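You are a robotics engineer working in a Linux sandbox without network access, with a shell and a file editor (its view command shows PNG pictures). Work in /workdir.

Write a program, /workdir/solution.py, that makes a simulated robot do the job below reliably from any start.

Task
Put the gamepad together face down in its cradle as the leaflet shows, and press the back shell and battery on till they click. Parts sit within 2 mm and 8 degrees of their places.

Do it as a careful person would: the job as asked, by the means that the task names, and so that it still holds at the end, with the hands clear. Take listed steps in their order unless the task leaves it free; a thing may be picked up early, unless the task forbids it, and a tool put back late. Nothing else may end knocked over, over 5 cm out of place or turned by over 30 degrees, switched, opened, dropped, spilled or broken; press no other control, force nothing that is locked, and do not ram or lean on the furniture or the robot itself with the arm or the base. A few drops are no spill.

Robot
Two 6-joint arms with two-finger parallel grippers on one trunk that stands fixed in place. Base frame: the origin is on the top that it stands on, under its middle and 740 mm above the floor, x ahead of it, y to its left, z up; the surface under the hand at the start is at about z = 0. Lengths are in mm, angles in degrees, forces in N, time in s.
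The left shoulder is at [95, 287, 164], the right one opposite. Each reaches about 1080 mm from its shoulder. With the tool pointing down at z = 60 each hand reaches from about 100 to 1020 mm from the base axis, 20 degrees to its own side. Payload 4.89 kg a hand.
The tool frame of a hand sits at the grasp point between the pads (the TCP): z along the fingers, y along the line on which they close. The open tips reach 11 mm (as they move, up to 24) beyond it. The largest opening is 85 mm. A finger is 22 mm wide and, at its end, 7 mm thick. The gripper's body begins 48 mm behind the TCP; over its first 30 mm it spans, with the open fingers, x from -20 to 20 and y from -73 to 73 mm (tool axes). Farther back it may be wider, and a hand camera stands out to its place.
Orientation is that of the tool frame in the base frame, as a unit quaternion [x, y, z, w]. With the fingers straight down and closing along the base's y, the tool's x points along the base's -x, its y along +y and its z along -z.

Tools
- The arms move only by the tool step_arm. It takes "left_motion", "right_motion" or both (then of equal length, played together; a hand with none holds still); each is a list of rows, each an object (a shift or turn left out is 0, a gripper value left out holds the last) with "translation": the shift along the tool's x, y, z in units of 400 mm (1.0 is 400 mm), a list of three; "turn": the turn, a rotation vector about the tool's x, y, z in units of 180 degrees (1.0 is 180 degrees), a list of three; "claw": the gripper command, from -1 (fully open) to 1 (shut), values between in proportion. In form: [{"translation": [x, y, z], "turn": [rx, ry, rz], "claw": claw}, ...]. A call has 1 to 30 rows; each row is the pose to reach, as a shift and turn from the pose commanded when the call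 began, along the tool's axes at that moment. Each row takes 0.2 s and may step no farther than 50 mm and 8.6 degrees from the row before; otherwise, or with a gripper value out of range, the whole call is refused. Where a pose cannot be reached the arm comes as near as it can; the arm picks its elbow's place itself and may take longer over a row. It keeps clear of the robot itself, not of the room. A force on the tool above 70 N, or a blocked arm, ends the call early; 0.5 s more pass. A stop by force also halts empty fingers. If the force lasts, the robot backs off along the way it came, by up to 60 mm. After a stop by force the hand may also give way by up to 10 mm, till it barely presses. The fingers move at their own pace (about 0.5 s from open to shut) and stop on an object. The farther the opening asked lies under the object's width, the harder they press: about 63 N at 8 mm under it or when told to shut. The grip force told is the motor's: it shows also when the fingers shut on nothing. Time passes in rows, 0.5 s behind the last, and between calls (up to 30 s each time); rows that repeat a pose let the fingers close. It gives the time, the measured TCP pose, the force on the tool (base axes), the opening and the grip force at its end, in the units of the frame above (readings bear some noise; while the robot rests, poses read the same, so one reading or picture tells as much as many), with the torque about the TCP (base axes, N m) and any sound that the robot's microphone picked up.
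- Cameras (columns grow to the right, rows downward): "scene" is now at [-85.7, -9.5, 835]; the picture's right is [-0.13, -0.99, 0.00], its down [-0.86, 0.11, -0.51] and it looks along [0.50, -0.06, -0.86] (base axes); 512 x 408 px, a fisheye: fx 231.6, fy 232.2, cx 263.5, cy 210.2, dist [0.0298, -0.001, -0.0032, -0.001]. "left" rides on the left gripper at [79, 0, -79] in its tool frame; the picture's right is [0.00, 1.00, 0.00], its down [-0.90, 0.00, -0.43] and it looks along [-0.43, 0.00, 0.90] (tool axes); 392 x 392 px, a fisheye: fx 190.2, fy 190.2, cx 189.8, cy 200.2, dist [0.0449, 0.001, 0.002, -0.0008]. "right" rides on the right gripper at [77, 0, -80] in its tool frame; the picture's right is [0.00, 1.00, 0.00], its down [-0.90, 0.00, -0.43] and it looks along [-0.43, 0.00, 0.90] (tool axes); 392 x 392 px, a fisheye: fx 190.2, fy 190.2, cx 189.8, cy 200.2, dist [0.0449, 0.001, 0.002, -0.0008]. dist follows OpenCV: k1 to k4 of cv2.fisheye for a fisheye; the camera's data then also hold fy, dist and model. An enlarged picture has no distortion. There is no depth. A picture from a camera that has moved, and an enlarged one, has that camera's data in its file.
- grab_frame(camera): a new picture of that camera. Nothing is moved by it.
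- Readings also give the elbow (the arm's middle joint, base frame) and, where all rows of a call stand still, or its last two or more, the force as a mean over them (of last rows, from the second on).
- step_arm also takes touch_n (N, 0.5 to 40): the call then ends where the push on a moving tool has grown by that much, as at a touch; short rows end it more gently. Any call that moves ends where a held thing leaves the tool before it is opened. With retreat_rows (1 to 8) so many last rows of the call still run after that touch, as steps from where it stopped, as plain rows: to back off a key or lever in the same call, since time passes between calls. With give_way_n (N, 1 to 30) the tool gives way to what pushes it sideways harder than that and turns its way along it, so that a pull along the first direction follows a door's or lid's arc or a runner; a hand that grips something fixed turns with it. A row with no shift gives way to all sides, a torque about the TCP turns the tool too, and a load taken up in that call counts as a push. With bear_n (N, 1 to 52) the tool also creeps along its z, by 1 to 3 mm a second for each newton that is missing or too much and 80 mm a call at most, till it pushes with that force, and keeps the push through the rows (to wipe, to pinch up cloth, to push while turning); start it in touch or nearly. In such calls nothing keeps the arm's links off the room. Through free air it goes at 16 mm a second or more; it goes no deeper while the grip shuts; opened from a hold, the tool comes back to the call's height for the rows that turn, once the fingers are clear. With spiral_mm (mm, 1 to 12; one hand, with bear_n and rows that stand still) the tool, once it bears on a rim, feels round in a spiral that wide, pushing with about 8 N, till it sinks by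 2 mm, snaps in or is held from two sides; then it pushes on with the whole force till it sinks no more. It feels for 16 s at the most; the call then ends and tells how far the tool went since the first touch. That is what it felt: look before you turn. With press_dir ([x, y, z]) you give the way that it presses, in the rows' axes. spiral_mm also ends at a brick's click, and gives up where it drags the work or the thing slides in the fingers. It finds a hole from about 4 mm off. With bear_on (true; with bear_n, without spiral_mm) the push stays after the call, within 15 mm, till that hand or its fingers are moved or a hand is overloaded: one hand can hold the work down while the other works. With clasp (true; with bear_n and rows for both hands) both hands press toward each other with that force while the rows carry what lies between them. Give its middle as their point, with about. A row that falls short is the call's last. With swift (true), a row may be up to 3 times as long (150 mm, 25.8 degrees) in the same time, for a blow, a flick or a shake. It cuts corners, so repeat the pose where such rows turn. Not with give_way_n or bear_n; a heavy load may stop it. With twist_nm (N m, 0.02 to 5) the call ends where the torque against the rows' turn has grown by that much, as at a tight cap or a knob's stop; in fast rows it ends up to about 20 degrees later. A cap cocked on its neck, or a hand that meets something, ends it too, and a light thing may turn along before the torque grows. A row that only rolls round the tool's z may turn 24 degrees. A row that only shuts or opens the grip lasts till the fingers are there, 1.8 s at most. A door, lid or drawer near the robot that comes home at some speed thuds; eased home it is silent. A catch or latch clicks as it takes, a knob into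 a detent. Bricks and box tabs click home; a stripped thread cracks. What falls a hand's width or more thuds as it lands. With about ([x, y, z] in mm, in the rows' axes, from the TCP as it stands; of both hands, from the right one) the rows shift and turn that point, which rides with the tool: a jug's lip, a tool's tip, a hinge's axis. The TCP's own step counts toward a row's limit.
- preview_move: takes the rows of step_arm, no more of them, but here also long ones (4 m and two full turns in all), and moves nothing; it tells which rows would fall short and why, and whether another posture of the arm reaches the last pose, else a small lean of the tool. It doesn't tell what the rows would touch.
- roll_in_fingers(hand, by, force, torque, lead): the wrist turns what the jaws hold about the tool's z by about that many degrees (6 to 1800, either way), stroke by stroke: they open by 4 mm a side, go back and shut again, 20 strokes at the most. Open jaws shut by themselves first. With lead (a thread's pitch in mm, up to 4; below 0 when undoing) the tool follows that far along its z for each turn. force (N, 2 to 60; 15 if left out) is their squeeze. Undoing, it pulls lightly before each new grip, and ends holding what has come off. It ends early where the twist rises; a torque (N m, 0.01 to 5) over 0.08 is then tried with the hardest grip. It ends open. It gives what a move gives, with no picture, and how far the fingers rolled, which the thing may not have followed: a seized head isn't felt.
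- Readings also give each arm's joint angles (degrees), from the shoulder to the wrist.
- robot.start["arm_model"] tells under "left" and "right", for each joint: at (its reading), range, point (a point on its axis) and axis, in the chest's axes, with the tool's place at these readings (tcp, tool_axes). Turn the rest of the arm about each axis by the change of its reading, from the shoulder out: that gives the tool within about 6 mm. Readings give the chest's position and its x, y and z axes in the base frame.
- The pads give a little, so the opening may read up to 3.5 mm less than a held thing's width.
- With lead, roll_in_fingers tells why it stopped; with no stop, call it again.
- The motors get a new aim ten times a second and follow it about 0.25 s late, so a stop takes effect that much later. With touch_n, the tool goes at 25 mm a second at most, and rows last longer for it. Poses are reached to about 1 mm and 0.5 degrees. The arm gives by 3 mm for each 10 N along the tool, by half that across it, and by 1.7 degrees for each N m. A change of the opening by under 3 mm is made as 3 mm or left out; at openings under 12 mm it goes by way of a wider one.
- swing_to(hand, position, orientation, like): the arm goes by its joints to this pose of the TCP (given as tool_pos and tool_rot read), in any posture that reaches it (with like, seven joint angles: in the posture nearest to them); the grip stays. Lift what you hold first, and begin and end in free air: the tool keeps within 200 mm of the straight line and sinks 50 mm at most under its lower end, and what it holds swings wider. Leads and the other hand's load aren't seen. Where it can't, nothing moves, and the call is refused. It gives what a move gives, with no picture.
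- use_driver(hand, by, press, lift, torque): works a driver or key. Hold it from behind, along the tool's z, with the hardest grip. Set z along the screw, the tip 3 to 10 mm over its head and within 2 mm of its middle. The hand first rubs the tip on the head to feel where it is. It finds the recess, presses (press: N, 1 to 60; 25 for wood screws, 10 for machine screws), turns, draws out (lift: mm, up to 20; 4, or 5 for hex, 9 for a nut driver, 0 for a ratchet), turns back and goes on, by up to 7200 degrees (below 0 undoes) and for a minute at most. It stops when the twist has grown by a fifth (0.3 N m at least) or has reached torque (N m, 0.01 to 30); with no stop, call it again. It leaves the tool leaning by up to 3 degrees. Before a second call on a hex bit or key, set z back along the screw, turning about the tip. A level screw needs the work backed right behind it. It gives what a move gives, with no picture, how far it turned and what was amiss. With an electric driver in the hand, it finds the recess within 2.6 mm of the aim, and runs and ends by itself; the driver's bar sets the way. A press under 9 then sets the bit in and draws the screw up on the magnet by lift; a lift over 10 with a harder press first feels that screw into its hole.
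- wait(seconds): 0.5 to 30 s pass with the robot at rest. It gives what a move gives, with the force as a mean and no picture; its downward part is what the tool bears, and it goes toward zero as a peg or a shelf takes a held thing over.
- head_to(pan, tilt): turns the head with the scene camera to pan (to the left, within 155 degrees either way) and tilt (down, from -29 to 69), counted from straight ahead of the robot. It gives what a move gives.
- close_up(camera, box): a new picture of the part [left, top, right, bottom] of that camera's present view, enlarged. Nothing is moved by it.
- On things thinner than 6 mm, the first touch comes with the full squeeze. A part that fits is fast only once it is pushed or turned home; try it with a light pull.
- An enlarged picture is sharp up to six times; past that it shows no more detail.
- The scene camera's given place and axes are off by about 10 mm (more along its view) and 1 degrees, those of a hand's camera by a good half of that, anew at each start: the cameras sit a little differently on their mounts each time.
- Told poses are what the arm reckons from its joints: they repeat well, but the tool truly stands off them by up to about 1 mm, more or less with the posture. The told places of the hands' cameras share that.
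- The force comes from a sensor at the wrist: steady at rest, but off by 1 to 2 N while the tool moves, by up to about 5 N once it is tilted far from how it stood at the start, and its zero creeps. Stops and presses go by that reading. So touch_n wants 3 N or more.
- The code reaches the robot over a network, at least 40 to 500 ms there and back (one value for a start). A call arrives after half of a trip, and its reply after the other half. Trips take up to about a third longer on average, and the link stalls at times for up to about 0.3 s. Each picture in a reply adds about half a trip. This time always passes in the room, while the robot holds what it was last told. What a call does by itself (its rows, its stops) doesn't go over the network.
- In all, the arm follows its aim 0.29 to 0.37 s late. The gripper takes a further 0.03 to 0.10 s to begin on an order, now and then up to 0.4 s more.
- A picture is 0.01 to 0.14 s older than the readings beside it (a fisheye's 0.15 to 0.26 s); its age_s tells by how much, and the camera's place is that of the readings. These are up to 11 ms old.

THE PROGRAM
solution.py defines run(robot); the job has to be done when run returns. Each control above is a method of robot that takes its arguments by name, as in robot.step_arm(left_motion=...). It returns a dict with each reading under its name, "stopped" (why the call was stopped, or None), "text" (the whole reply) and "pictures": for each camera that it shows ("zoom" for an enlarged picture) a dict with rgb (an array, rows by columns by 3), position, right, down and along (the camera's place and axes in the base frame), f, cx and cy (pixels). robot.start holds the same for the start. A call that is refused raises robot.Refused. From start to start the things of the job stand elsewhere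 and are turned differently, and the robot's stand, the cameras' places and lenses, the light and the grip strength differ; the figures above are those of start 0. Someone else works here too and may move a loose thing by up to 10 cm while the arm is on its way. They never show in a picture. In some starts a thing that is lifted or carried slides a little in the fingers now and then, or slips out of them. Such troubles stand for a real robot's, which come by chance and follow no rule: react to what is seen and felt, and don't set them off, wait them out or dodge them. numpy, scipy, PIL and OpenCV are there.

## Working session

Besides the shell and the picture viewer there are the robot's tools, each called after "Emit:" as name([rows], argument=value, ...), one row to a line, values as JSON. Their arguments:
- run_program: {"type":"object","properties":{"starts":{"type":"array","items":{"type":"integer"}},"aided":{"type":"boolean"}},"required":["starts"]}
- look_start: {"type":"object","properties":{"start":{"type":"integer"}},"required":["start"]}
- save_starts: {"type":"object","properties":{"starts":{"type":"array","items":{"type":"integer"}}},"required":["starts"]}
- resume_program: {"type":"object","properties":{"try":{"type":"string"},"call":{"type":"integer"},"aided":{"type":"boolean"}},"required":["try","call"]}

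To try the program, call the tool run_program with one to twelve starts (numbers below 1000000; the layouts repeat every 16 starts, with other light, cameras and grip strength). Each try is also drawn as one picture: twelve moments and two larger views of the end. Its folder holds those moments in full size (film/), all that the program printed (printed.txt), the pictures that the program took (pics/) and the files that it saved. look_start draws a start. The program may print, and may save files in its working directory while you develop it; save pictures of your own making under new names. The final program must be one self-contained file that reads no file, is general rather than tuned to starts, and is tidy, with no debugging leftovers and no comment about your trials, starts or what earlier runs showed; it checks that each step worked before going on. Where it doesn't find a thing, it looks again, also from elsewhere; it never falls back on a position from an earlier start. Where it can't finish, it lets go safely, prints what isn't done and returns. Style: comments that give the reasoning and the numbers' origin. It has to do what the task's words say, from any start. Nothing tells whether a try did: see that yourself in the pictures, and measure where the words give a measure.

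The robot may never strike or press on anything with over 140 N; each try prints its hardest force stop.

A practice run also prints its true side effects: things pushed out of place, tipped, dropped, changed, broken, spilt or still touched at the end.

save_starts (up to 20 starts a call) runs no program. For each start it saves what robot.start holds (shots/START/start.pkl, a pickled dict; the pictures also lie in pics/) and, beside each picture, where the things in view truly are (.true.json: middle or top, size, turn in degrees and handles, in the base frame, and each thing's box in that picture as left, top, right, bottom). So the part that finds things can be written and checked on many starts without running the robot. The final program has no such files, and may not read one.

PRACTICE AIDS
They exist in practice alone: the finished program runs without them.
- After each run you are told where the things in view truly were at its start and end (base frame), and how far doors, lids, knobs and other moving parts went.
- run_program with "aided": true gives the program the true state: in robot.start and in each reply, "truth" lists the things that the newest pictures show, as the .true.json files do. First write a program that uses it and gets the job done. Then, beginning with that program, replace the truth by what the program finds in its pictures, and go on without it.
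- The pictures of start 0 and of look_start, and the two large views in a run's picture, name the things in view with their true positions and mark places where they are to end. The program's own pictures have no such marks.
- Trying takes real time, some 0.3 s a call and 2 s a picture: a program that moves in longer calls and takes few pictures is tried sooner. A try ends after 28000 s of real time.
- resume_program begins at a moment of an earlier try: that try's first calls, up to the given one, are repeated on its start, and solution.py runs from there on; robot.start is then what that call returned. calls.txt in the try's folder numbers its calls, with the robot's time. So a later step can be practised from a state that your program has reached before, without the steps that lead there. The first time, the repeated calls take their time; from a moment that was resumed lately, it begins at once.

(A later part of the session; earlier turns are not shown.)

```bash
cd /workdir && cat src/a_geometry.py src/aa_debug.py src/b_parts.py
```

```text
import copy
import functools
import itertools

import cv2
import numpy as np
from scipy.optimize import least_squares
from scipy.spatial.transform import Rotation

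# ---------------------------------------------------------------------------
# Geometry. Lengths are in mm, angles in degrees, poses are 4x4 matrices.
# ---------------------------------------------------------------------------

X, Y, Z = np.eye(3)


def unit(v):
    v = np.asarray(v, float)
    return v / (np.linalg.norm(v, axis=-1, keepdims=True) + 1e-12)


def rot(axis, degrees=None):
    """Rotation about an axis, or by a rotation vector in degrees."""
    vector = np.asarray(axis, float) if degrees is None else unit(axis) * degrees
    return cv2.Rodrigues(np.radians(vector))[0]


def rotvec(R):
    return np.degrees(Rotation.from_matrix(R).as_rotvec())


def pose(p=(0, 0, 0), R=None):
    T = np.eye(4)
    T[:3, 3] = p
    if R is not None:
        T[:3, :3] = R
    return T


def inv(T):
    return pose(-T[:3, :3].T @ T[:3, 3], T[:3, :3].T)


def apply(T, points):
    return np.asarray(points, float) @ T[:3, :3].T + T[:3, 3]


def shifted(T, by):
    return pose(T[:3, 3] + by, T[:3, :3])


def flat(x, y, z, yaw=0.0):
    return pose((x, y, z), rot(Z, yaw))


def heading(v):
    return np.degrees(np.arctan2(v[1], v[0]))


def bearing(azimuth, tilt):
    """The direction that is tilted so far from straight up, toward that azimuth."""
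    return rot(Z, azimuth) @ rot(Y, tilt) @ Z


def angle_between(a, b):
    return np.degrees(np.arccos(np.clip(unit(a) @ unit(b), -1, 1)))


def distance(A, B):
    return np.linalg.norm(A[:3, 3] - B[:3, 3])


def turn_between(A, B):
    return np.linalg.norm(rotvec(A[:3, :3] @ B[:3, :3].T))


def tilt_of(T):
    return angle_between(T[:3, 2], Z)


def wrap(degrees, period=360.0):
    return (degrees + period / 2) % period - period / 2


def turn_onto(a, b):
    """The least rotation that takes direction a to direction b."""
    axis = np.cross(a, b)
    if np.linalg.norm(axis) < 1e-9:
        axis = np.cross(a, X if abs(unit(a)[0]) < 0.9 else Y)
    return rot(axis, angle_between(a, b))


def levelled(T):
    return pose(T[:3, 3], turn_onto(T[:3, 2], Z) @ T[:3, :3])


def arc(cx, cy, r, start, end):
    a = np.radians(np.linspace(start, end, max(2, int(abs(end - start) / 10) + 1)))
    return np.stack([cx + r * np.cos(a), cy + r * np.sin(a)], 1)


def circle(cx, cy, r):
    return arc(cx, cy, r, 0, 360)[:-1]


def rectangle(x0, x1, y0, y1, r=0.0):
    if not r:
        return np.array([[x1, y1], [x0, y1], [x0, y0], [x1, y0]], float)
    return np.vstack([arc(x1 - r, y1 - r, r, 0, 90), arc(x0 + r, y1 - r, r, 90, 180),
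                      arc(x0 + r, y0 + r, r, 180, 270), arc(x1 - r, y0 + r, r, 270, 360)])


def cross(cx, cy, length, width):
    a, b = length / 2, width / 2
    arm = np.array([[a, -b], [a, b], [b, b]])
    return np.vstack([arm @ rot(Z, 90 * k)[:2, :2].T for k in range(4)]) + [cx, cy]


def mirrored(half):
    """The whole outline from its half at y > 0, both running counter-clockwise."""
    return np.vstack([half, half[::-1] * [1, -1]])


class Solid:
    """A part's shape as a stack of prisms (outline, z0, z1, holes), with points along its edges.

    Each edge point has a tangent and the normals of the two faces that meet there. From these
    and a voxel copy of the shape follows which of the points a camera sees.
    """

    def __init__(self, prisms, spacing=1.0, voxel=0.25, fillet=0.0):
        self.prisms = [(np.asarray(p[0], float), p[1], p[2], p[3] if len(p) > 3 else []) for p in prisms]
        self.corners = np.vstack([np.c_[outline, np.full(len(outline), z)]
                                  for outline, z0, z1, _ in self.prisms for z in (z0, z1)])
        self.low, self.high = self.corners.min(0), self.corners.max(0)
        self.middle = (self.low + self.high) / 2
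        self.radius = np.linalg.norm(self.corners - self.middle, axis=1).max()
        self.voxel, self.fillet = voxel, fillet
        self._fill_voxels()
        edges = []
        for outline, z0, z1, holes in self.prisms:
            for contour in [outline] + [np.asarray(h, float)[::-1] for h in holes]:
                edges += self._edges_of(contour, z0, z1, spacing)
        self.group = np.concatenate([np.full(len(e[0]), k) for k, e in enumerate(edges)])
        self.points, self.tangents, self.face_a, self.face_b, self.smooth = map(np.concatenate, zip(*edges))
        self.outside = self.points + 1.6 * voxel * unit(self.face_a + self.face_b)
        # Where two prisms meet flush or in a hollow corner, there is no edge to be seen.
        aside = 1.3 * voxel * (self.face_a - self.face_b) * ~self.smooth[:, None]
        exposed = ~(self.contains(self.outside) | self.contains(self.points + aside)
                    & aside.any(1) | self.contains(self.points - aside) & aside.any(1))
        for name in ('group', 'points', 'tangents', 'face_a', 'face_b', 'smooth', 'outside'):
            setattr(self, name, getattr(self, name)[exposed])

    def _fill_voxels(self):
        self.origin = self.low - 2 * self.voxel
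        size = np.ceil((self.high - self.origin) / self.voxel).astype(int) + 3
        self.filled = np.zeros(size, bool)
        heights = self.origin[2] + self.voxel * np.arange(size[2])
        for outline, z0, z1, holes in self.prisms:
            layer = np.zeros(size[:2], np.uint8)
            for value, contour in [(1, outline)] + [(0, h) for h in holes]:
                cells = (np.asarray(contour) - self.origin[:2]) / self.voxel
                cv2.fillPoly(layer, [np.round(cells[:, ::-1] * 16).astype(np.int32)], value, shift=4)
            self.filled[:, :, (heights >= z0) & (heights <= z1)] |= layer[:, :, None] > 0

    @staticmethod
    def _edges_of(contour, z0, z1, spacing):
        sides = np.roll(contour, -1, 0) - contour
        lengths = np.linalg.norm(sides, axis=1)
        contour, sides, lengths = (a[lengths > 1e-6] for a in (contour, sides, lengths))
        tangents = np.c_[unit(sides), np.zeros(len(sides))]
        normals = np.cross(tangents, Z)
        ends = np.cumsum(lengths)
        count = max(8, int(ends[-1] / spacing))
        along = (np.arange(count) + 0.5) * ends[-1] / count
        k = np.searchsorted(ends, along)
        xy = contour[k] + sides[k] * (1 - (ends[k] - along) / lengths[k])[:, None]
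        edges = [(np.c_[xy, np.full(count, z)], tangents[k], normals[k], np.tile(up * Z, (count, 1)),
                  np.zeros(count, bool)) for z, up in ((z1, 1), (z0, -1))]
        # Upright edges: corners, and on round walls the lines that can become the outline.
        rungs = max(1, int((z1 - z0) / spacing))
        heights = z0 + (np.arange(rungs) + 0.5) * (z1 - z0) / rungs
        before = np.roll(normals, 1, 0)
        k = np.repeat(np.arange(len(contour)), rungs)
        smooth = (normals * before).sum(1) > np.cos(np.radians(35))
        edges.append((np.c_[contour[k], np.tile(heights, len(contour))], np.tile(Z, (len(k), 1)),
                      normals[k], before[k], smooth[k]))
        return edges

    def contains(self, points):
        cells = np.round((points - self.origin) / self.voxel).astype(np.int32)
        np.clip(cells, 0, np.array(self.filled.shape) - 1, out=cells)
        return self.filled[cells[..., 0], cells[..., 1], cells[..., 2]]

    def hides(self, points, eye):
        """Whether this solid lies between each point and the eye (both in its own frame)."""
        rays = unit(eye - points)
        with np.errstate(divide='ignore', invalid='ignore'):
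            a, b = (self.low - points) / rays, (self.high - points) / rays
        near = np.maximum(np.nanmax(np.minimum(a, b), axis=1), 0)
        far = np.nanmin(np.maximum(a, b), axis=1)
        through = np.nonzero(far > near)[0]
        hidden = np.zeros(len(points), bool)
        if len(through):
            steps = near[through, None] + np.linspace(0, 1, 32) * (far - near)[through, None]
            hidden[through] = self.contains(points[through, None] + steps[..., None] * rays[through, None]).any(1)
        return hidden

    def seen_from(self, eye):
        """Indices of the edge points seen from the eye, and which of them lie on an outline."""
        rays = eye - self.points
        front_a, front_b = (rays * self.face_a).sum(1) > 0, (rays * self.face_b).sum(1) > 0
        outline = front_a != front_b
        k = np.nonzero(outline | (front_a & ~self.smooth))[0]
        k = k[~self.hides(self.outside[k], eye)]
        return k, outline[k]

    def rounded(self, k, outline, eye):
        """Where these edge points appear from the eye, given that the edges are rounded."""
        if not self.fillet:
            return self.points[k]
        corner = self.face_a[k] + self.face_b[k]
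        grazed = unit(np.cross(self.tangents[k], eye - self.points[k]))
        grazed *= np.sign((grazed * corner).sum(1, keepdims=True))
        shift = np.where(outline[:, None], grazed, unit(corner)) - corner
        return self.points[k] + self.fillet * shift * ~self.smooth[k, None]


import time as _time, pickle as _pickle, hashlib as _hashlib
_T0 = _time.time()
def note(*a):
    with open('log.txt', 'a') as f: print('[%4d]' % (_time.time() - _T0), *a, file=f)
def shown(T): return '%s y%.1f t%.1f' % (np.round(T[:3, 3], 2).tolist(), heading(T[:3, 0]), tilt_of(T))
def _names():
    g = globals()
    names = {id(v): k for k, v in g.items() if isinstance(v, (type, Solid, Kind)) and getattr(v, '__module__', None) == Solid.__module__}
    names.update({id(v.solid): k + '.solid' for k, v in g.items() if isinstance(v, Kind)})
    names.update({id(v): 'BUTTONS[%r]' % k for k, v in BUTTONS.items()})
    names.update({id(v): 'Bench.' + k for k, v in vars(Bench).items() if isinstance(v, Solid)})
    return names
class _Keeper(_pickle.Pickler):
    def persistent_id(self, o):
        if id(o) in self.names: return ('name', self.names[id(o)])
        if isinstance(o, Rig): return ('name', 'None')
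        if isinstance(o, Overhead): return ('over', o.source, o.low, len(o.rgb))
        if isinstance(o, Picture): return ('pic', _hashlib.md5(o.rgb.tobytes()).hexdigest(), o.camera, o.f, o.centre, o.dist, o.tool, o.opening, o.white)
        if isinstance(o, dict) and 'rgb' in o: return ('name', 'None')
_KEPT = [0]
def keep(tag, *things):
    _KEPT[0] += 1
    with open('k%03d_%s.pkl' % (_KEPT[0], tag), 'wb') as f:
        k = _Keeper(f); k.names = _names(); k.dump(things)
    print('       kept', _KEPT[0], tag) if False else None


def tip_depth(opening):
    """How far the finger tips reach beyond the TCP: they swing on links 57 mm long."""
    return np.sqrt(57.15 ** 2 - (opening / 2 - 5.3) ** 2) - 32.3


def finger_boxes(opening):
    """Boxes (low and high corner in tool axes) round the two pads, their backings, links and knuckles."""
    tip, half = tip_depth(opening), opening / 2
    boxes = []
    for low, high in (((-11, half, tip - 38), (11, half + 7.5, tip)),
                      ((-7.5, half + 7.5, tip - 38), (7.5, half + 14.5, tip - 6)),
                      ((-19, min(half + 2, 12), -60), (19, half + 35, tip - 36)),
                      ((-20, 0, -90), (20, 64.5 + opening / 10, -46))):
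        boxes += [(np.array(low), np.array(high)),
                  (np.array([low[0], -high[1], low[2]]), np.array([high[0], -low[1], high[2]]))]
    return boxes


# The gripper's body, the box on its back and the camera's housing.
BODY_BOXES = [(np.array(low), np.array(high)) for low, high in (
    ((-42, -45, -200), (42, 45, -76)), ((-64, -24, -128), (-40, 24, -76)), ((68, -20, -118), (107, 20, -76)))]


ROUND_OF_FOUR = np.array([(12.5, 0), (-12.5, 0), (0, 12.5), (0, -12.5)])    # the coloured buttons, and a pad's domes


def shell_outline(grow=0.0):
    """Both shells' outline: x runs toward the shoulder keys, y to the left as it lies in the cradle."""
    return mirrored(np.vstack([arc(25, 62, 14 + grow, 0, 90), arc(-3, 62, 14 + grow, 90, 110),
                               arc(-15, 52, 24 + grow, 78, 248), arc(-26.9, 20.6, 9.9 - grow, 68, 0)]))


def face_shell():
    holes = [circle(6 + dx, 48 + dy, 6) for dx, dy in ROUND_OF_FOUR]
    home = [circle(18, 0, 6), rectangle(-5.6, -0.4, 3.7, 14.3), rectangle(-5.6, -0.4, -14.3, -3.7)]
    plus = [cross(6, -48, 24.6, 8.6)]
    wall = np.vstack([[[39, 54.5]], shell_outline(), [[39, -54.5], [37, -54.5]], shell_outline(-2)[::-1], [[37, 54.5]]])
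    prisms = [(shell_outline(), 0, 2.5, holes + home + plus), (wall, 2.5, 10.2), (rectangle(37, 39, -25, 25), 2.5, 10.2),
              (circle(6, 48, 21), 2.5, 5.4, holes), (rectangle(-12, 28, -19, 19), 2.5, 5.4, home),
              (circle(6, -48, 17), 2.5, 5.4, plus),
              (rectangle(35.2, 36.7, -5, 5), 2.5, 14), (rectangle(-14.7, -13.2, -5, 5), 2.5, 14)]
    for s in (1, -1):
        prisms += [(circle(-26.3, 52.8 * s, 9.2), 2.5, 8, [circle(-26.3, 52.8 * s, 8)]),
                   (circle(18, 15 * s, 3.5), 5, 15), (circle(18, 15 * s, 1.7), 15, 20),
                   (rectangle(29, 30.6, 40 * s - 10, 40 * s + 10), 2.5, 8),
                   (rectangle(7, 17, 73 * s - 0.75, 73 * s + 0.75), 2.5, 14)]
        prisms += [(circle(6 + dx, 48 * s + dy, 1.6), 2.5, 14.5) for dx in (14.2, -14.2) for dy in (14.2, -14.2)]
    return Solid(prisms, 1.5, 0.4)


def cradle():
    pocket = shell_outline(0.5)
    pocket = pocket[(pocket[:, 1] > 28)]
    cheek = np.vstack([[[39.5, 58], [48, 58]], arc(40, 78, 8, 0, 90), arc(-40, 78, 8, 90, 180), [[-48, 28]], pocket[::-1]])
    return Solid([(rectangle(-51.8, 51.8, -89.8, 89.8), 0, 7.6), (rectangle(-48, 48, -86, 86, 8), 7.6, 13, [shell_outline(-4)]),
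                  (cheek, 13, 19), ((cheek * [1, -1])[::-1], 13, 19)], 1.5, 0.5)


def back_shell():
    return Solid([(shell_outline(), 0, 14), (rectangle(-7, 31, -31, 31, 1.5), 14, 18, [rectangle(-4.5, 28.5, -28.5, 28.5)])],
                 1.5, 0.4)


def circuit_board():
    return Solid([(rectangle(-20, 20, -66, 66, 6), 0, 1.6, [circle(10, 15, 2.25), circle(10, -15, 2.25)]),
                  (rectangle(-2.5, 10.5, -45, -27), 1.6, 4), (rectangle(-13.5, -2.5, -5.5, 5.5), 1.6, 2.8),
                  (rectangle(-17.5, -12.5, 45.5, 54.5), 1.6, 5), (rectangle(-17.5, -12.5, -54.5, -45.5), 1.6, 5)], 1.0, 0.3)


def contact_pad():
    quarter = np.vstack([arc(0, 0, 21, -37, 37), arc(14.2, 14.2, 2.75, -30, -240)])
    outline = np.vstack([quarter @ rot(Z, 90 * k)[:2, :2].T for k in range(4)])
    # Of the four domes, only the black pills on top have clear edges.
    return Solid([(outline, 0, 2.9)] + [(circle(x, y, 2.7), 4.2, 4.7) for x, y in ROUND_OF_FOUR], 0.8, 0.25)


def battery():
    return Solid([(rectangle(-16, 16, -28, 28), 0, 14)], 1.0, 0.4, fillet=1.2)


def button():
    return Solid([(circle(0, 0, 4.7), 0, 0.9), (circle(0, 0, 5.8), 0.9, 8), (circle(0, 0, 7.03), 8, 13)], 0.8)


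def motor():
    return Solid([(circle(0, 0, 6.4), 0, 1), (circle(0, 0, 7.53), 1, 13), (circle(0, 0, 6.02), 13, 18)], 0.8)


def cross_key():
    return Solid([(cross(0, 0, 23.5, 7.3), 0, 8), (circle(0, 0, 14.5), 8, 11.5), (circle(0, 0, 2.5), 12.6, 12.9)], 0.8)


def menu_strip():
    return Solid([(rectangle(-2, 2, 4.1, 13.9), 0, 7.9), (rectangle(-2, 2, -13.9, -4.1), 0, 7.9),
                  (rectangle(-6, 6, -15.95, 15.95), 7.9, 12)], 0.8, fillet=0.5)


def shoulder_key():
    return Solid([(rectangle(-5.75, -0.65, -17.9, 17.9), 0, 9.9), (rectangle(-0.65, 5.75, -14, 14), 0, 9.9)], 0.8, fillet=0.8)


class Pinch:
    """Two opposite faces to grip: the frame's y runs between them, and they span x and z in that frame.

    offsets: how far beside the pads' middle they may be held.
    """

    def __init__(self, width, x, z, frame=np.eye(4), offsets=(0, -2.5, 2.5, -5, 5, -7.5, 7.5), cost=0.0):
        self.width, self.frame, self.offsets, self.cost = width, frame, offsets, cost
        self.patch = np.array([[a, 0, b] for a in np.linspace(*x, 9) for b in np.linspace(*z, 9)])


class Kind:
    """What a part looks like, how it can lie, how it can be gripped and how it goes in.

    colours: ranges of hue, saturation and value (against the table's white).
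    spins: in how many turns about its z it is the same; flips: whether it is the same upside down.
    rolls: the turns about its y in which it rests.
    depths: how far the finger tips may reach past the top of the faces that they grip.
    entry: how far over its seat it first meets its hole, pins or walls.
    drop: how far over its seat it may be let go, with those already guiding it.
    squeeze: how far under its width the fingers are told to close.
    top: the point at which it is pressed; proud: how far over its seat it may rest until it has clicked.
    stand: the height of the bars or the post on which it is laid out.
    berth: how much more room the fingers keep while they hold it.
    """

    def __init__(self, name, solid, colours, spins, rolls, pinches, depths, entry, drop, squeeze=3.0, flips=False,
                 top=None, proud=0.0, stand=0.0, berth=0.0):
        self.name, self.solid, self.colours, self.spins, self.rolls = name, solid, colours, spins, rolls
        self.pinches, self.depths, self.entry, self.drop, self.squeeze = pinches, depths, entry, drop, squeeze
        self.top, self.proud = (0, 0, solid.high[2]) if top is None else top, proud
        self.stand, self.berth, self.small = stand, berth, solid.radius < 25
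        self.symmetries = [flat(0, 0, 0, 360 * k / spins) for k in range(spins)]
        if flips:
            self.symmetries.append(pose((0, 0, solid.high[2]), rot(X, 180)))

    def attitudes(self, roll, leaning=False):
        """Rotations in which it may lie with that roll: on a flat top, or leaning on something."""
        yaws = np.arange(0, 360 if roll % 180 else 360 / self.spins, 12 if self.small else 5)
        leans = [rot(bearing(azimuth, 90), 20 if self.small else 9) for azimuth in range(0, 360, 60)]
        return [lean @ rot(Z, yaw) @ rot(Y, roll) for lean in (leans if leaning else [np.eye(3)]) for yaw in yaws]

    def nearest(self, T, like):
        """Of the poses that look the same as T, the one that is turned most like the given one."""
        if self.spins == ROUND:
            return pose(T[:3, 3], turn_onto(like[:3, 2], T[:3, 2]) @ like[:3, :3])
        return max((T @ S for S in self.symmetries), key=lambda U: np.trace(U[:3, :3].T @ like[:3, :3]))

    def upright(self, T):
        """Of the poses that look the same as T, the least tilted; a round part gets a level y."""
        if self.spins == ROUND:
            return pose(T[:3, 3], rot(Z, heading(T[:3, 2]) if tilt_of(T) > 5 else 0) @ rot(Y, tilt_of(T) * (tilt_of(T) > 5)))
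        return min((T @ S for S in self.symmetries[:1] + self.symmetries[self.spins:]), key=tilt_of)


ROUND = 24
ACROSS = flat(0, 0, 0, 90)
PALE, GREEN, BRASS = (0, 360, 0, 0.2, 0.55, 9), (105, 165, 0.1, 1, 0.05, 9), (30, 62, 0.45, 1, 0.12, 9)
GREYS = [(0, 360, 0, 0.11, 0, 0.75), (180, 340, 0, 0.3, 0, 0.85)]    # bluish against the warm white, and never green
BOARD_TOP, CRADLE_FLOOR = 10.0, 8.0
BOARD = Solid([(rectangle(-130, 130, -300, 300), 0, BOARD_TOP)], 10.0, 2.0)
CRADLE = cradle()
BUTTON = button()
BUTTONS = {colour: Kind(colour + ' button', BUTTON, [ranges], ROUND, (0, 80, 180),
                        [Pinch(14, (0, 0), (8, 13)), Pinch(11.6, (0, 0), (0.9, 7.5), cost=3.0)],
                        depths=(3, 4, 5.5, 7), entry=8.0, drop=8.0)
           for colour, ranges in (('green', (112, 136, 0.5, 1, 0.15, 9)), ('white', PALE), ('orange', (12, 35, 0.45, 1, 0.2, 9)),
                                  ('blue', (205, 240, 0.4, 1, 0.12, 9)), ('pink', (300, 355, 0.12, 0.65, 0.2, 9)))}
STRIP = Kind('menu strip', menu_strip(), GREYS, 2, (0, 62, 180),
             [Pinch(32, (-5.5, 5.5), (8.2, 11.8)), Pinch(12, (-10, 10), (8.2, 11.8), ACROSS, (0,), 2.0),
              Pinch(27.8, (-1.5, 1.5), (0.5, 7.5), cost=3.0)],
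             depths=(3, 4, 6, 9), entry=7.9, drop=6.5)
CROSS = Kind('cross key', cross_key(), GREYS, 4, (0, 70, 174),
             [Pinch(29, (0, 0), (8, 11.5), flat(0, 0, 0, turn), (0, -3, 3, -6, 6), abs(turn) / 60) for turn in range(-30, 46, 15)]
             + [Pinch(23.5, (-3.5, 3.5), (0, 7.5), cost=3.0)],
             depths=(3, 4, 6), entry=8.0, drop=6.5)
MOTOR = Kind('motor', motor(), [BRASS, (0, 360, 0, 0.2, 0, 9)], ROUND, (0, 90, 180),
             [Pinch(15, (0, 0), (1, 13))], depths=(3.5, 5, 7, 9), entry=5.5, drop=3.0)
KEY = Kind('shoulder key', shoulder_key(), [(348, 12, 0.35, 1, 0.12, 9)], 1, (0, 90, 270),
           [Pinch(36, (-5.3, -1.1), (0.4, 9.6)), Pinch(11.5, (-10, 10), (0.4, 9.6), ACROSS, (0,), 1.0),
            Pinch(10, (-5, 5), (-10, 10), pose((0, 0, 5), rot(X, 90)), (0,), 3.0),
            Pinch(28, (-0.2, 5.3), (0.4, 9.6), cost=1.0)],
           depths=(3, 4, 6), entry=7.7, drop=4.0, flips=True)
# A squeezed rubber pad jumps when a finger knocks against something, hence its berth.
PAD = Kind('contact pad', contact_pad(), [(0, 360, 0, 0.2, 0.3, 9)], 4, (0,),
           [Pinch(42, (0, 0), (0, 2.9), flat(0, 0, 0, turn), (0, -3, 3, -6, 6), abs(turn) / 30) for turn in range(-20, 21, 10)],
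           depths=(2, 3.3, 4), entry=4.1, drop=7.2, squeeze=3.5, stand=9.0, berth=1.5)
CIRCUIT = Kind('circuit board', circuit_board(), [(255, 295, 0.35, 1, 0.15, 9)], 1, (0,),
               [Pinch(40, (-3, 3), (0, 1.6), flat(0, y, 0, 90), (0,), abs(y) / 30) for y in (0, -18, 18)],
               depths=(0.7, 3.5, 4.5), entry=5.0, drop=2.5, top=(-6, 0, 2.8), stand=10.0)
FACE = Kind('face shell', face_shell(), [PALE], 1, (0,), [Pinch(56, (-3, 3), (0, 10), flat(11, 0, 0, 90), (0,))],
            depths=(5.5, 7), entry=6.0, drop=1.0, squeeze=5.0, top=(0, 0, 5.4), stand=6.0)
BACK = Kind('back shell', back_shell(), [PALE], 1, (0,), [Pinch(56, (-3, 3), (0, 14), flat(11, 0, 0, 90), (0,))],
            depths=(7, 10), entry=6.0, drop=4.0, squeeze=5.0, top=(12, 0, 14), proud=2.0)
BATTERY = Kind('battery', battery(), GREYS, 2, (0, 90),
               [Pinch(32, (-5, 5), (1, 13), ACROSS, (0, -7, 7)), Pinch(56, (-5, 5), (1, 13), offsets=(0,), cost=2.0)],
               depths=(5, 7), entry=4.5, drop=2.5, squeeze=5.0, proud=2.0)
```

```bash
cd /workdir && cat src/c_vision.py
```

```text
# ---------------------------------------------------------------------------
# Pictures, and fitting a shape's edges to them
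# ---------------------------------------------------------------------------

class Picture:
    """A picture with its camera's pose (x right, y down, z along the view)."""

    def __init__(self, data, camera):
        self.rgb = np.ascontiguousarray(data['rgb'])
        self.camera = camera
        self.f = np.array([data['f'], data.get('fy', data['f'])], float)
        self.centre = np.array([data['cx'], data['cy']], float)
        self.dist = np.asarray(data['dist'], float) if data.get('model') == 'fisheye' else None
        self.tool, self.opening = None, None
        self.white = np.full(3, 200.0)
        self._smooth, self._edge_maps, self._hsv = None, {}, None

    @property
    def eye(self):
        return self.camera[:3, 3]

    @property
    def smooth(self):
        if self._smooth is None:
            # The square root lifts dark edges, as on the black parts, without much lifting the grain.
            self._smooth = cv2.GaussianBlur(20 * np.sqrt(self.rgb.astype(np.float32) + 12), (0, 0), 0.8)
        return self._smooth

    def coloured(self, colours):
        """Which pixels lie in one of these ranges of hue, saturation and value."""
        if self._hsv is None:
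            balanced = cv2.GaussianBlur(self.rgb, (0, 0), 0.7) / self.white
            self._hsv = np.moveaxis(cv2.cvtColor(balanced.astype(np.float32), cv2.COLOR_RGB2HSV), -1, 0)
        h, s, v = self._hsv
        mask = np.zeros(h.shape, bool)
        for h0, h1, s0, s1, v0, v1 in colours:
            # In the dark, grain alone gives some saturation.
            mask |= ((h - h0) % 360 <= ((h1 - h0) % 360 or 360)) & (s >= s0) & (s * v <= s1 * v + 0.015) & (v >= v0) & (v <= v1)
        return mask

    def silhouette(self, solid, T):
        mask = np.zeros(self.rgb.shape[:2], np.uint8)
        for outline, z0, z1, _ in solid.prisms:
            for z in np.linspace(z0, z1, int(z1 - z0) + 2):
                pixels = self.project(apply(T, np.c_[outline, np.full(len(outline), z)]))
                cv2.fillPoly(mask, [np.round(np.clip(pixels, -2000, 2000) * 8).astype(np.int32)], 1, shift=3)
        return mask

    def edge_maps(self, shrink):
        """Edge strength for eight directions, in the picture shrunk by that factor, spread by a pixel or two."""
        if shrink not in self._edge_maps:
            small = cv2.resize(self.smooth, None, fx=1 / shrink, fy=1 / shrink, interpolation=cv2.INTER_AREA)
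            dx, dy = (cv2.Sobel(small, cv2.CV_32F, *order, scale=0.25) for order in ((1, 0), (0, 1)))
            xx, yy, xy = (dx * dx).sum(2), (dy * dy).sum(2), (dx * dy).sum(2)
            step, normal = np.sqrt(xx + yy), 0.5 * np.arctan2(2 * xy, xx - yy)
            across = np.stack([np.cos(normal), np.sin(normal)], -1)
            grid = np.stack(np.meshgrid(np.arange(step.shape[1]), np.arange(step.shape[0])), -1)
            ridge = (step >= sample(step, grid + across)) & (step >= sample(step, grid - across))
            strength = ridge * np.maximum(step - EDGE_FLOOR / 2, 0) / (step + 3 * EDGE_FLOOR)
            maps = [cv2.dilate((strength * np.cos(normal - k * np.pi / 8) ** 8).astype(np.float32), np.ones((3, 3)))
                    for k in range(8)]
            self._edge_maps[shrink] = np.array([np.pad(cv2.GaussianBlur(m, (0, 0), 0.8), 1) for m in maps])
        return self._edge_maps[shrink]

    def project(self, points):
        d = (np.asarray(points, float) - self.eye) @ self.camera[:3, :3]
        if self.dist is None:
            return self.centre + self.f * d[..., :2] / np.maximum(d[..., 2:], 1e-3)
        r = np.linalg.norm(d[..., :2], axis=-1, keepdims=True) + 1e-9
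        theta = np.arctan2(r, d[..., 2:])
        bent = theta * np.polyval(np.r_[self.dist[::-1], 1], theta ** 2)
        return self.centre + self.f * d[..., :2] * bent / r

    def px_per_mm(self, point):
        return self.f[0] / max((point - self.eye) @ self.camera[:3, 2], 1.0)

    def inside(self, pixels, margin=2.0):
        height, width = self.rgb.shape[:2]
        return ((pixels >= margin) & (pixels <= np.array([width, height]) - 1 - margin)).all(-1)

    def behind_hand(self, points):
        """Whether the hand that carries the camera hides these points."""
        if self.tool is None:
            return np.zeros(np.shape(points)[:-1], bool)
        to_tool = inv(self.tool)
        eye = apply(to_tool, self.eye)
        rays = apply(to_tool, points) - eye
        rays[rays == 0] = 1e-9
        hidden = np.zeros(rays.shape[:-1], bool)
        for low, high in finger_boxes(self.opening):
            a, b = (low - 0.6 - eye) / rays, (high + 0.6 - eye) / rays
            enter, leave = np.minimum(a, b).max(-1), np.maximum(a, b).min(-1)
            hidden |= (enter < leave) & (enter < 1) & (leave > 0)
        return hidden


def sample(image, pixels):
    pixels = np.asarray(pixels, np.float32)
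    return cv2.remap(image, pixels[..., 0], pixels[..., 1], cv2.INTER_LINEAR, borderMode=cv2.BORDER_REPLICATE)


class Edges:
    """The edge points of a solid that one picture shows, and the picture's edges next to them."""

    def __init__(self, picture, solid, T, others=(), keep=None):
        self.picture = picture
        eye = apply(inv(T), picture.eye)
        k, outline = solid.seen_from(eye)
        world = apply(T, solid.points[k])
        shown = picture.inside(picture.project(world), 3) & ~picture.behind_hand(apply(T, solid.outside[k]))
        # What the solid merely rests on does not hide its lower edge.
        raised = apply(T, solid.outside[k] + 1.2 * unit(eye - solid.outside[k]))
        for other, place in others:
            shown &= ~other.hides(apply(inv(place), raised), apply(inv(place), picture.eye))
        if keep is not None:
            shown &= keep[k]
        self.index, self.outline = k[shown], outline[shown]
        self.points, self.tangents = solid.rounded(self.index, self.outline, eye), solid.tangents[self.index]
        self.scale = picture.px_per_mm(apply(T, solid.middle))

    def __len__(self):
        return len(self.points)

    def in_picture(self, T):
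        """The points' pixels, and the edges' unit tangents and normals there."""
        pixels = self.picture.project(apply(T, self.points))
        along = unit(self.picture.project(apply(T, self.points + 0.3 * self.tangents)) - pixels)
        return pixels, along, along[:, ::-1] * [1, -1]

    def match(self, T, reach):
        """Finds for each point the picture's edge within reach (mm): strong and near ones win."""
        pixels, along, self.normals = self.in_picture(T)
        span = max(reach * self.scale, 2.0)
        offsets = np.arange(-np.ceil(span) - 2, np.ceil(span) + 3)
        line = pixels[:, None] + offsets[None, :, None] * self.normals[:, None]
        a, b, c = (sample(self.picture.smooth, line + s * along[:, None]) for s in (-1.5, 0, 1.5))
        profile = (a + b + c) / 3
        step = np.linalg.norm(profile[:, 2:] - profile[:, :-2], axis=2)
        # An edge that crosses ours, like a line of the mat, also changes along it.
        crossing = np.linalg.norm(c - a, axis=2)[:, 1:-1] / 1.5
        left, mid, right = step[:, :-2], step[:, 1:-1], step[:, 2:]
        peak = (mid >= left) & (mid > right) & (mid > 1.5 * crossing[:, 1:-1]) & (mid > EDGE_FLOOR)
        strength = mid / (mid + 4 * EDGE_FLOOR)
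        best = (peak * strength * np.exp(-(offsets[2:-2] / span) ** 2)).argmax(1)
        row = np.arange(len(best))
        left, mid, right = left[row, best], mid[row, best], right[row, best]
        fine = np.clip(0.5 * (left - right) / np.minimum(left - 2 * mid + right, -1e-6), -0.5, 0.5)
        self.found = pixels + (offsets[2:-2][best] + fine)[:, None] * self.normals
        self.weights = (peak * strength)[row, best] * np.where(self.outline, 1.0, 0.5)

    def misses(self, T):
        """How far (mm) each point lies off the edge that was found for it."""
        return ((self.picture.project(apply(T, self.points)) - self.found) * self.normals).sum(1) / self.scale


EDGE_FLOOR = 5.0          # colour step over two pixels that stands clear of the cameras' grain
COLOUR_WEIGHT = 0.4       # how much the right colour counts beside the right edges
FREE = np.eye(6)          # ways a pose may change in a fit: shifts, then turns, in base axes
LYING = FREE[:, [0, 1, 5]]


def doubt(shifts, turns, R=np.eye(3)):
    """Ways for a fit, each as long as the pose is likely to be off along or about the axes R."""
    ways = np.zeros((6, 6))
    ways[:3, :3], ways[3:, 3:] = R * shifts, R * turns
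    return ways


def nudged(T, pivot, change):
    R = rot(change[3:])
    return pose(pivot + change[:3] + R @ (T[:3, 3] - pivot), R @ T[:3, :3])


def robust_step(residuals, jacobian, weights, reach, hold=0.02, so_far=0.0):
    """A Gauss-Newton step that ignores points far off the rest (Cauchy weights), and is held back toward zero."""
    step = np.zeros(jacobian.shape[1])
    for _ in range(4):
        w = weights / (1 + ((residuals + jacobian @ step) / (0.3 * reach)) ** 2)
        weighted = jacobian.T * w
        step = -np.linalg.solve(weighted @ jacobian + hold * np.eye(len(step)), weighted @ residuals + hold * so_far)
    return step


class Fit:
    """A fitted pose. share: how much of its edges the pictures show; support: the same, weighted by their strength."""

    def __init__(self, T, support, share=0.0):
        self.T, self.support, self.share = T, support, share


def fit_pose(pictures, solid, T, ways=FREE, reaches=(2.5, 1.5, 1.0, 0.6, 0.4), others=(), likely=False):
    """Moves the solid from pose T until its edges lie on the pictures' edges.

    With likely, each way's length tells how far T is likely to be off in that way.
    """
    seen_at, so_far = None, np.zeros(ways.shape[1])
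    for reach in reaches:
        if seen_at is None or np.abs(apply(T, solid.corners) - apply(seen_at, solid.corners)).max() > 0.7:
            views = [v for v in (Edges(p, solid, T, others) for p in pictures) if len(v) >= 5]
            seen_at = T
        if not views:
            return Fit(T, 0.0)
        if not ways.shape[1]:
            break
        for view in views:
            view.match(T, reach)
        pivot = apply(T, solid.middle)
        here, *moved = (np.concatenate([v.misses(nudged(T, pivot, 0.01 * way)) for v in views])
                        for way in [np.zeros(6)] + list(ways.T))
        jacobian = (np.array(moved) - here).T / 0.01
        weights = np.concatenate([v.weights for v in views])
        # Neighbouring points err together: all of them tell as much as one measurement to 0.03 mm.
        step = robust_step(here, jacobian, weights, reach, *((weights.sum() * 0.03 ** 2 + 1e-6, so_far) if likely else ()))
        so_far = so_far + step
        T = nudged(T, pivot, ways @ step)
    for view in views:
        view.match(T, 0.5)
    close = np.concatenate([np.exp(-(v.misses(T) / max(0.3, 1.0 / v.scale)) ** 2) for v in views])
    weights = np.concatenate([v.weights for v in views])
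    total = sum(np.where(v.outline, 1.0, 0.5).sum() for v in views)
    return Fit(T, weights @ close / total, np.mean(close * (weights > 0)))


def refit(pictures, solid, T, ways, others=()):
    """Fits a pose that is likely near T. The narrow search keeps faint edges from being drawn to strong neighbours."""
    return max((fit_pose(pictures, solid, T, ways, reaches, others, likely=True)
                for reaches in ((1.0, 0.7, 0.5, 0.4), (2.5, 1.5, 1.0, 0.6, 0.4))), key=lambda fit: fit.support)


def grid_of(reach, step, heights=(0.0,)):
    """Shifts on a level grid within a circle, at each of the heights."""
    line = np.arange(-np.floor(reach / step), np.floor(reach / step) + 1) * step
    return np.array([[x, y, z] for z in heights for x in line for y in line if np.hypot(x, y) <= reach + 1e-6])


def search_pose(pictures, solid, guesses, shifts, blur, others=(), colours=()):
    """Tries each guess at each shift, letting edges lie about blur (mm) off. Gives the poses, best first."""
    tints = [np.pad(picture.coloured(colours), 1) if colours else None for picture in pictures]
    found = []
    for T in guesses:
        score, total = np.zeros(len(shifts)), 1e-6
        for picture, tint in zip(pictures, tints):
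            edges = Edges(picture, solid, T, others)
            if len(edges) < 5:
                continue
            stride = len(edges) // 70 + 1
            normals = edges.in_picture(T)[2][::stride]
            direction = np.round(np.arctan2(normals[:, 1], normals[:, 0]) * 8 / np.pi).astype(int) % 8
            shrink = max(1.0, round(blur * edges.scale) / 2)
            maps = picture.edge_maps(shrink)
            pixels = picture.project(apply(T, edges.points[::stride]) + shifts[:, None])
            cells = np.clip((pixels + 0.5) / shrink + 1, 0, np.array(maps.shape[:0:-1]) - 1).astype(int)
            weights = np.where(edges.outline[::stride], 1.0, 0.5) * stride
            score += maps[direction, cells[..., 1], cells[..., 0]] @ weights
            total += weights.sum()
            if colours:
                # The mat's lines are edges too, so the colour just inside the part's edges counts as well.
                k = edges.index[::2 * stride]
                inner = solid.points[k] - 1.5 * unit(solid.face_a[k] + solid.face_b[k])
                pixels = picture.project(apply(T, inner) + shifts[:, None])
                cells = np.clip(pixels + 1.5, 0, np.array(tint.shape[::-1]) - 1).astype(int)
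                score += COLOUR_WEIGHT * weights.sum() * tint[cells[..., 1], cells[..., 0]].mean(1)
        found.append(Fit(shifted(T, shifts[score.argmax()]), score.max() / total))
    return sorted(found, key=lambda fit: -fit.support)


def from_above(picture, low, high, z, cell):
    """The picture laid onto the level z, with rows along x and columns along y, and where it shows that level."""
    x, y = np.meshgrid(np.arange(low[0], high[0], cell), np.arange(low[1], high[1], cell), indexing='ij')
    points = np.stack([x, y, np.broadcast_to(z, x.shape)], -1)
    pixels = picture.project(points)
    ahead = (points - picture.eye) @ picture.camera[:3, 2] > 0
    return sample(picture.rgb, pixels), picture.inside(pixels) & ahead & ~picture.behind_hand(points)


class Overhead(Picture):
    """A picture redrawn as from straight above, a pixel to the millimetre on the kit board's level."""

    def __init__(self, picture, centre, half, board):
        self.source, self.low = picture, np.round(centre[:2]) - half
        image, self.shown = from_above(picture, self.low, self.low + 2 * half, BOARD_TOP, 1.0)
        eye = picture.eye
        super().__init__({'rgb': image, 'f': eye[2] - BOARD_TOP, 'cx': eye[1] - self.low[1], 'cy': eye[0] - self.low[0]},
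                         pose(eye, np.stack([Y, X, -Z], 1)))
        self.white = picture.white
        # The ground is the green board, the green mat or the pale table.
        on_board = cv2.erode(self.silhouette(BOARD, board), np.ones((5, 5))) > 0
        self.foreign = self.solid_patches(~self.coloured([GREEN]) & (on_board | ~self.coloured([PALE])))
        # A part of the ground's own colour still stands out by its shading.
        ground = Picture({'rgb': cv2.medianBlur(image, 45), 'f': 1, 'cx': 0, 'cy': 0}, self.camera)
        self.odd = self.foreign | self.solid_patches(np.linalg.norm(self.smooth - ground.smooth, axis=2) > 28)

    def cells(self, points):
        """The rows and columns at which these points show."""
        cells = np.clip(self.project(points) + 0.5, 0, len(self.rgb) - 1).astype(int)
        return cells[:, 1], cells[:, 0]

    def solid_patches(self, mask):
        """The mask without what is as thin as the mat's lines."""
        return cv2.morphologyEx((mask & self.shown).astype(np.uint8), cv2.MORPH_OPEN, np.ones((3, 3))) > 0

    def without(self, mask, things):
        for solid, T in things:
            mask = mask & (cv2.dilate(self.silhouette(solid, T), np.ones((5, 5))) == 0)
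        return mask

    def stands_alone(self, kind, T):
        """A merit for a part of this kind at T: it has bare ground round it, and a motor shows its brass weight."""
        away = cv2.distanceTransform(1 - self.silhouette(kind.solid, T), cv2.DIST_L2, 3)
        band = (away > 2) & (away < 6) & self.shown
        brass = (kind is MOTOR) * (self.coloured([BRASS]) & (away == 0)).sum() / max((away == 0).sum(), 1)
        return min(2 * brass, 0.25) - 0.5 * (self.foreign & band).sum() / max(band.sum(), 1)

    def spots(self, kind, known):
        """The middles of patches that stand out and have this kind's colour, apart from the known things."""
        mask = self.solid_patches(self.without(self.coloured(kind.colours) & self.odd, known))
        size = int(0.9 * np.sqrt(np.prod((kind.solid.high - kind.solid.low)[:2]))) | 1
        share = cv2.GaussianBlur(mask.astype(np.float32), (0, 0), size / 3.5)
        peaks = np.argwhere((share == cv2.dilate(share, np.ones((size, size)))) & (share > 0.2))
        return self.low + np.array(spread(peaks, size)).reshape(-1, 2)


def spread(items, apart, place=lambda item: item):
    """The items in their order, without those that lie near an earlier one."""
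    kept = []
    for item in items:
        if all(np.linalg.norm(place(item) - place(other)) > apart for other in kept):
            kept.append(item)
    return kept


def fit_camera(pictures, solid, T, correction, reaches=(2.0, 1.5, 1.0, 0.6, 0.4, 0.3)):
    """Finds how a hand camera truly sits on its mount, and with it the pose of a solid that lies at a known height."""
    def changed(step):
        mount = correction @ pose(step[:3], rot(step[3:6]))
        for picture in pictures:
            picture.camera = picture.told @ mount
        return mount, nudged(T, T[:3, 3], LYING @ step[6:])

    def misses(step):
        place = changed(step)[1]
        return np.concatenate([view.misses(place) for view in views])

    for reach in reaches:
        changed(np.zeros(9))
        views = [Edges(picture, solid, T) for picture in pictures]
        for view in views:
            view.match(T, reach)
        here = misses(np.zeros(9))
        jacobian = np.array([misses(0.01 * way) - here for way in np.eye(9)]).T / 0.01
        correction, T = changed(robust_step(here, jacobian, np.concatenate([v.weights for v in views]), reach))
    return correction, T


def colour_match(pictures, kind, T):
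    """How much of the part's silhouette has its colour, and how much of a band round it."""
    shares = []
    for picture in pictures:
        silhouette, coloured = picture.silhouette(kind.solid, T), picture.coloured(kind.colours)
        mm = picture.px_per_mm(apply(T, kind.solid.middle))
        away = cv2.distanceTransform(1 - silhouette, cv2.DIST_L2, 3)
        band = (away > 0.5 * mm + 1) & (away < 3 * mm + 1)
        if silhouette.any() and band.any():
            shares.append([coloured[silhouette > 0].mean(), coloured[band].mean()])
    return np.mean(shares, 0) if shares else np.zeros(2)


def shows_pills(pictures, T):
    """Whether a contact pad lies right way up: its outline is the same either way, but its black pills are on top."""
    spots = apply(T, np.c_[np.vstack([ROUND_OF_FOUR, 0.3 * ROUND_OF_FOUR]), np.repeat([4.5, 2.9], 4)])
    shades = np.array([sample(picture.rgb, picture.project(spots)[None]).mean(2)[0] for picture in pictures])
    return np.median(shades[:, :4] / (shades[:, 4:] + 1)) < 0.75


def judged(pictures, kind, fit):
    fit.inside, around = colour_match(pictures, kind, fit.T)
    fit.score = fit.support + COLOUR_WEIGHT * (fit.inside - around)
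    return fit


def lying_at(solid, R, spot, level):
    """The pose with that rotation whose middle is over the spot and whose lowest corner is on that level."""
    middle = R @ solid.middle
    return pose((spot[0] - middle[0], spot[1] - middle[1], level - (solid.corners @ R[2]).min()), R)


def recognise(pictures, kind, spot, reach, levels, others=(), leaning=False):
    """The best pose for a part of this kind that lies near the spot on one of these levels."""
    blur = 1.7 if kind.small else 3.0
    reaches = (2.0, 1.4, 1.0, 0.6, 0.4) if kind.small else (4.0, 3.0, 2.0, 1.4, 1.0, 0.6, 0.4)
    fits = []
    for roll in kind.rolls:
        # What shows of the part is worked out on the highest level, where the ground hides nothing.
        guesses = [lying_at(kind.solid, R, spot, max(levels)) for R in kind.attitudes(roll, leaning)]
        shifts = grid_of(reach, blur, np.array(levels) - max(levels))
        rough = search_pose(pictures, kind.solid, guesses, shifts, blur, colours=kind.colours)
        fits += [fit_pose(pictures, kind.solid, fit.T, FREE, reaches, others) for fit in rough[:3]]
    best = max((judged(pictures, kind, fit) for fit in fits), key=lambda fit: fit.score)
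    # A part that has fallen onto others may lean farther than any of the guesses.
    for _ in range(3 * (leaning and best.share < 0.55)):
        middle = apply(best.T, kind.solid.middle)
        guesses = [nudged(best.T, middle, np.r_[0, 0, 0, lean * bearing(azimuth, 90)])
                   for lean in (7, 15) for azimuth in range(0, 360, 45)]
        rough = search_pose(pictures, kind.solid, guesses, grid_of(2 * blur, blur, blur * np.arange(-2, 4)), blur, colours=kind.colours)
        fits = [judged(pictures, kind, fit_pose(pictures, kind.solid, fit.T, FREE, reaches, others)) for fit in rough[:3]]
        before, best = best, max([best] + fits, key=lambda fit: fit.score)
        if best.score < before.score + 0.02:
            break
    return best
```

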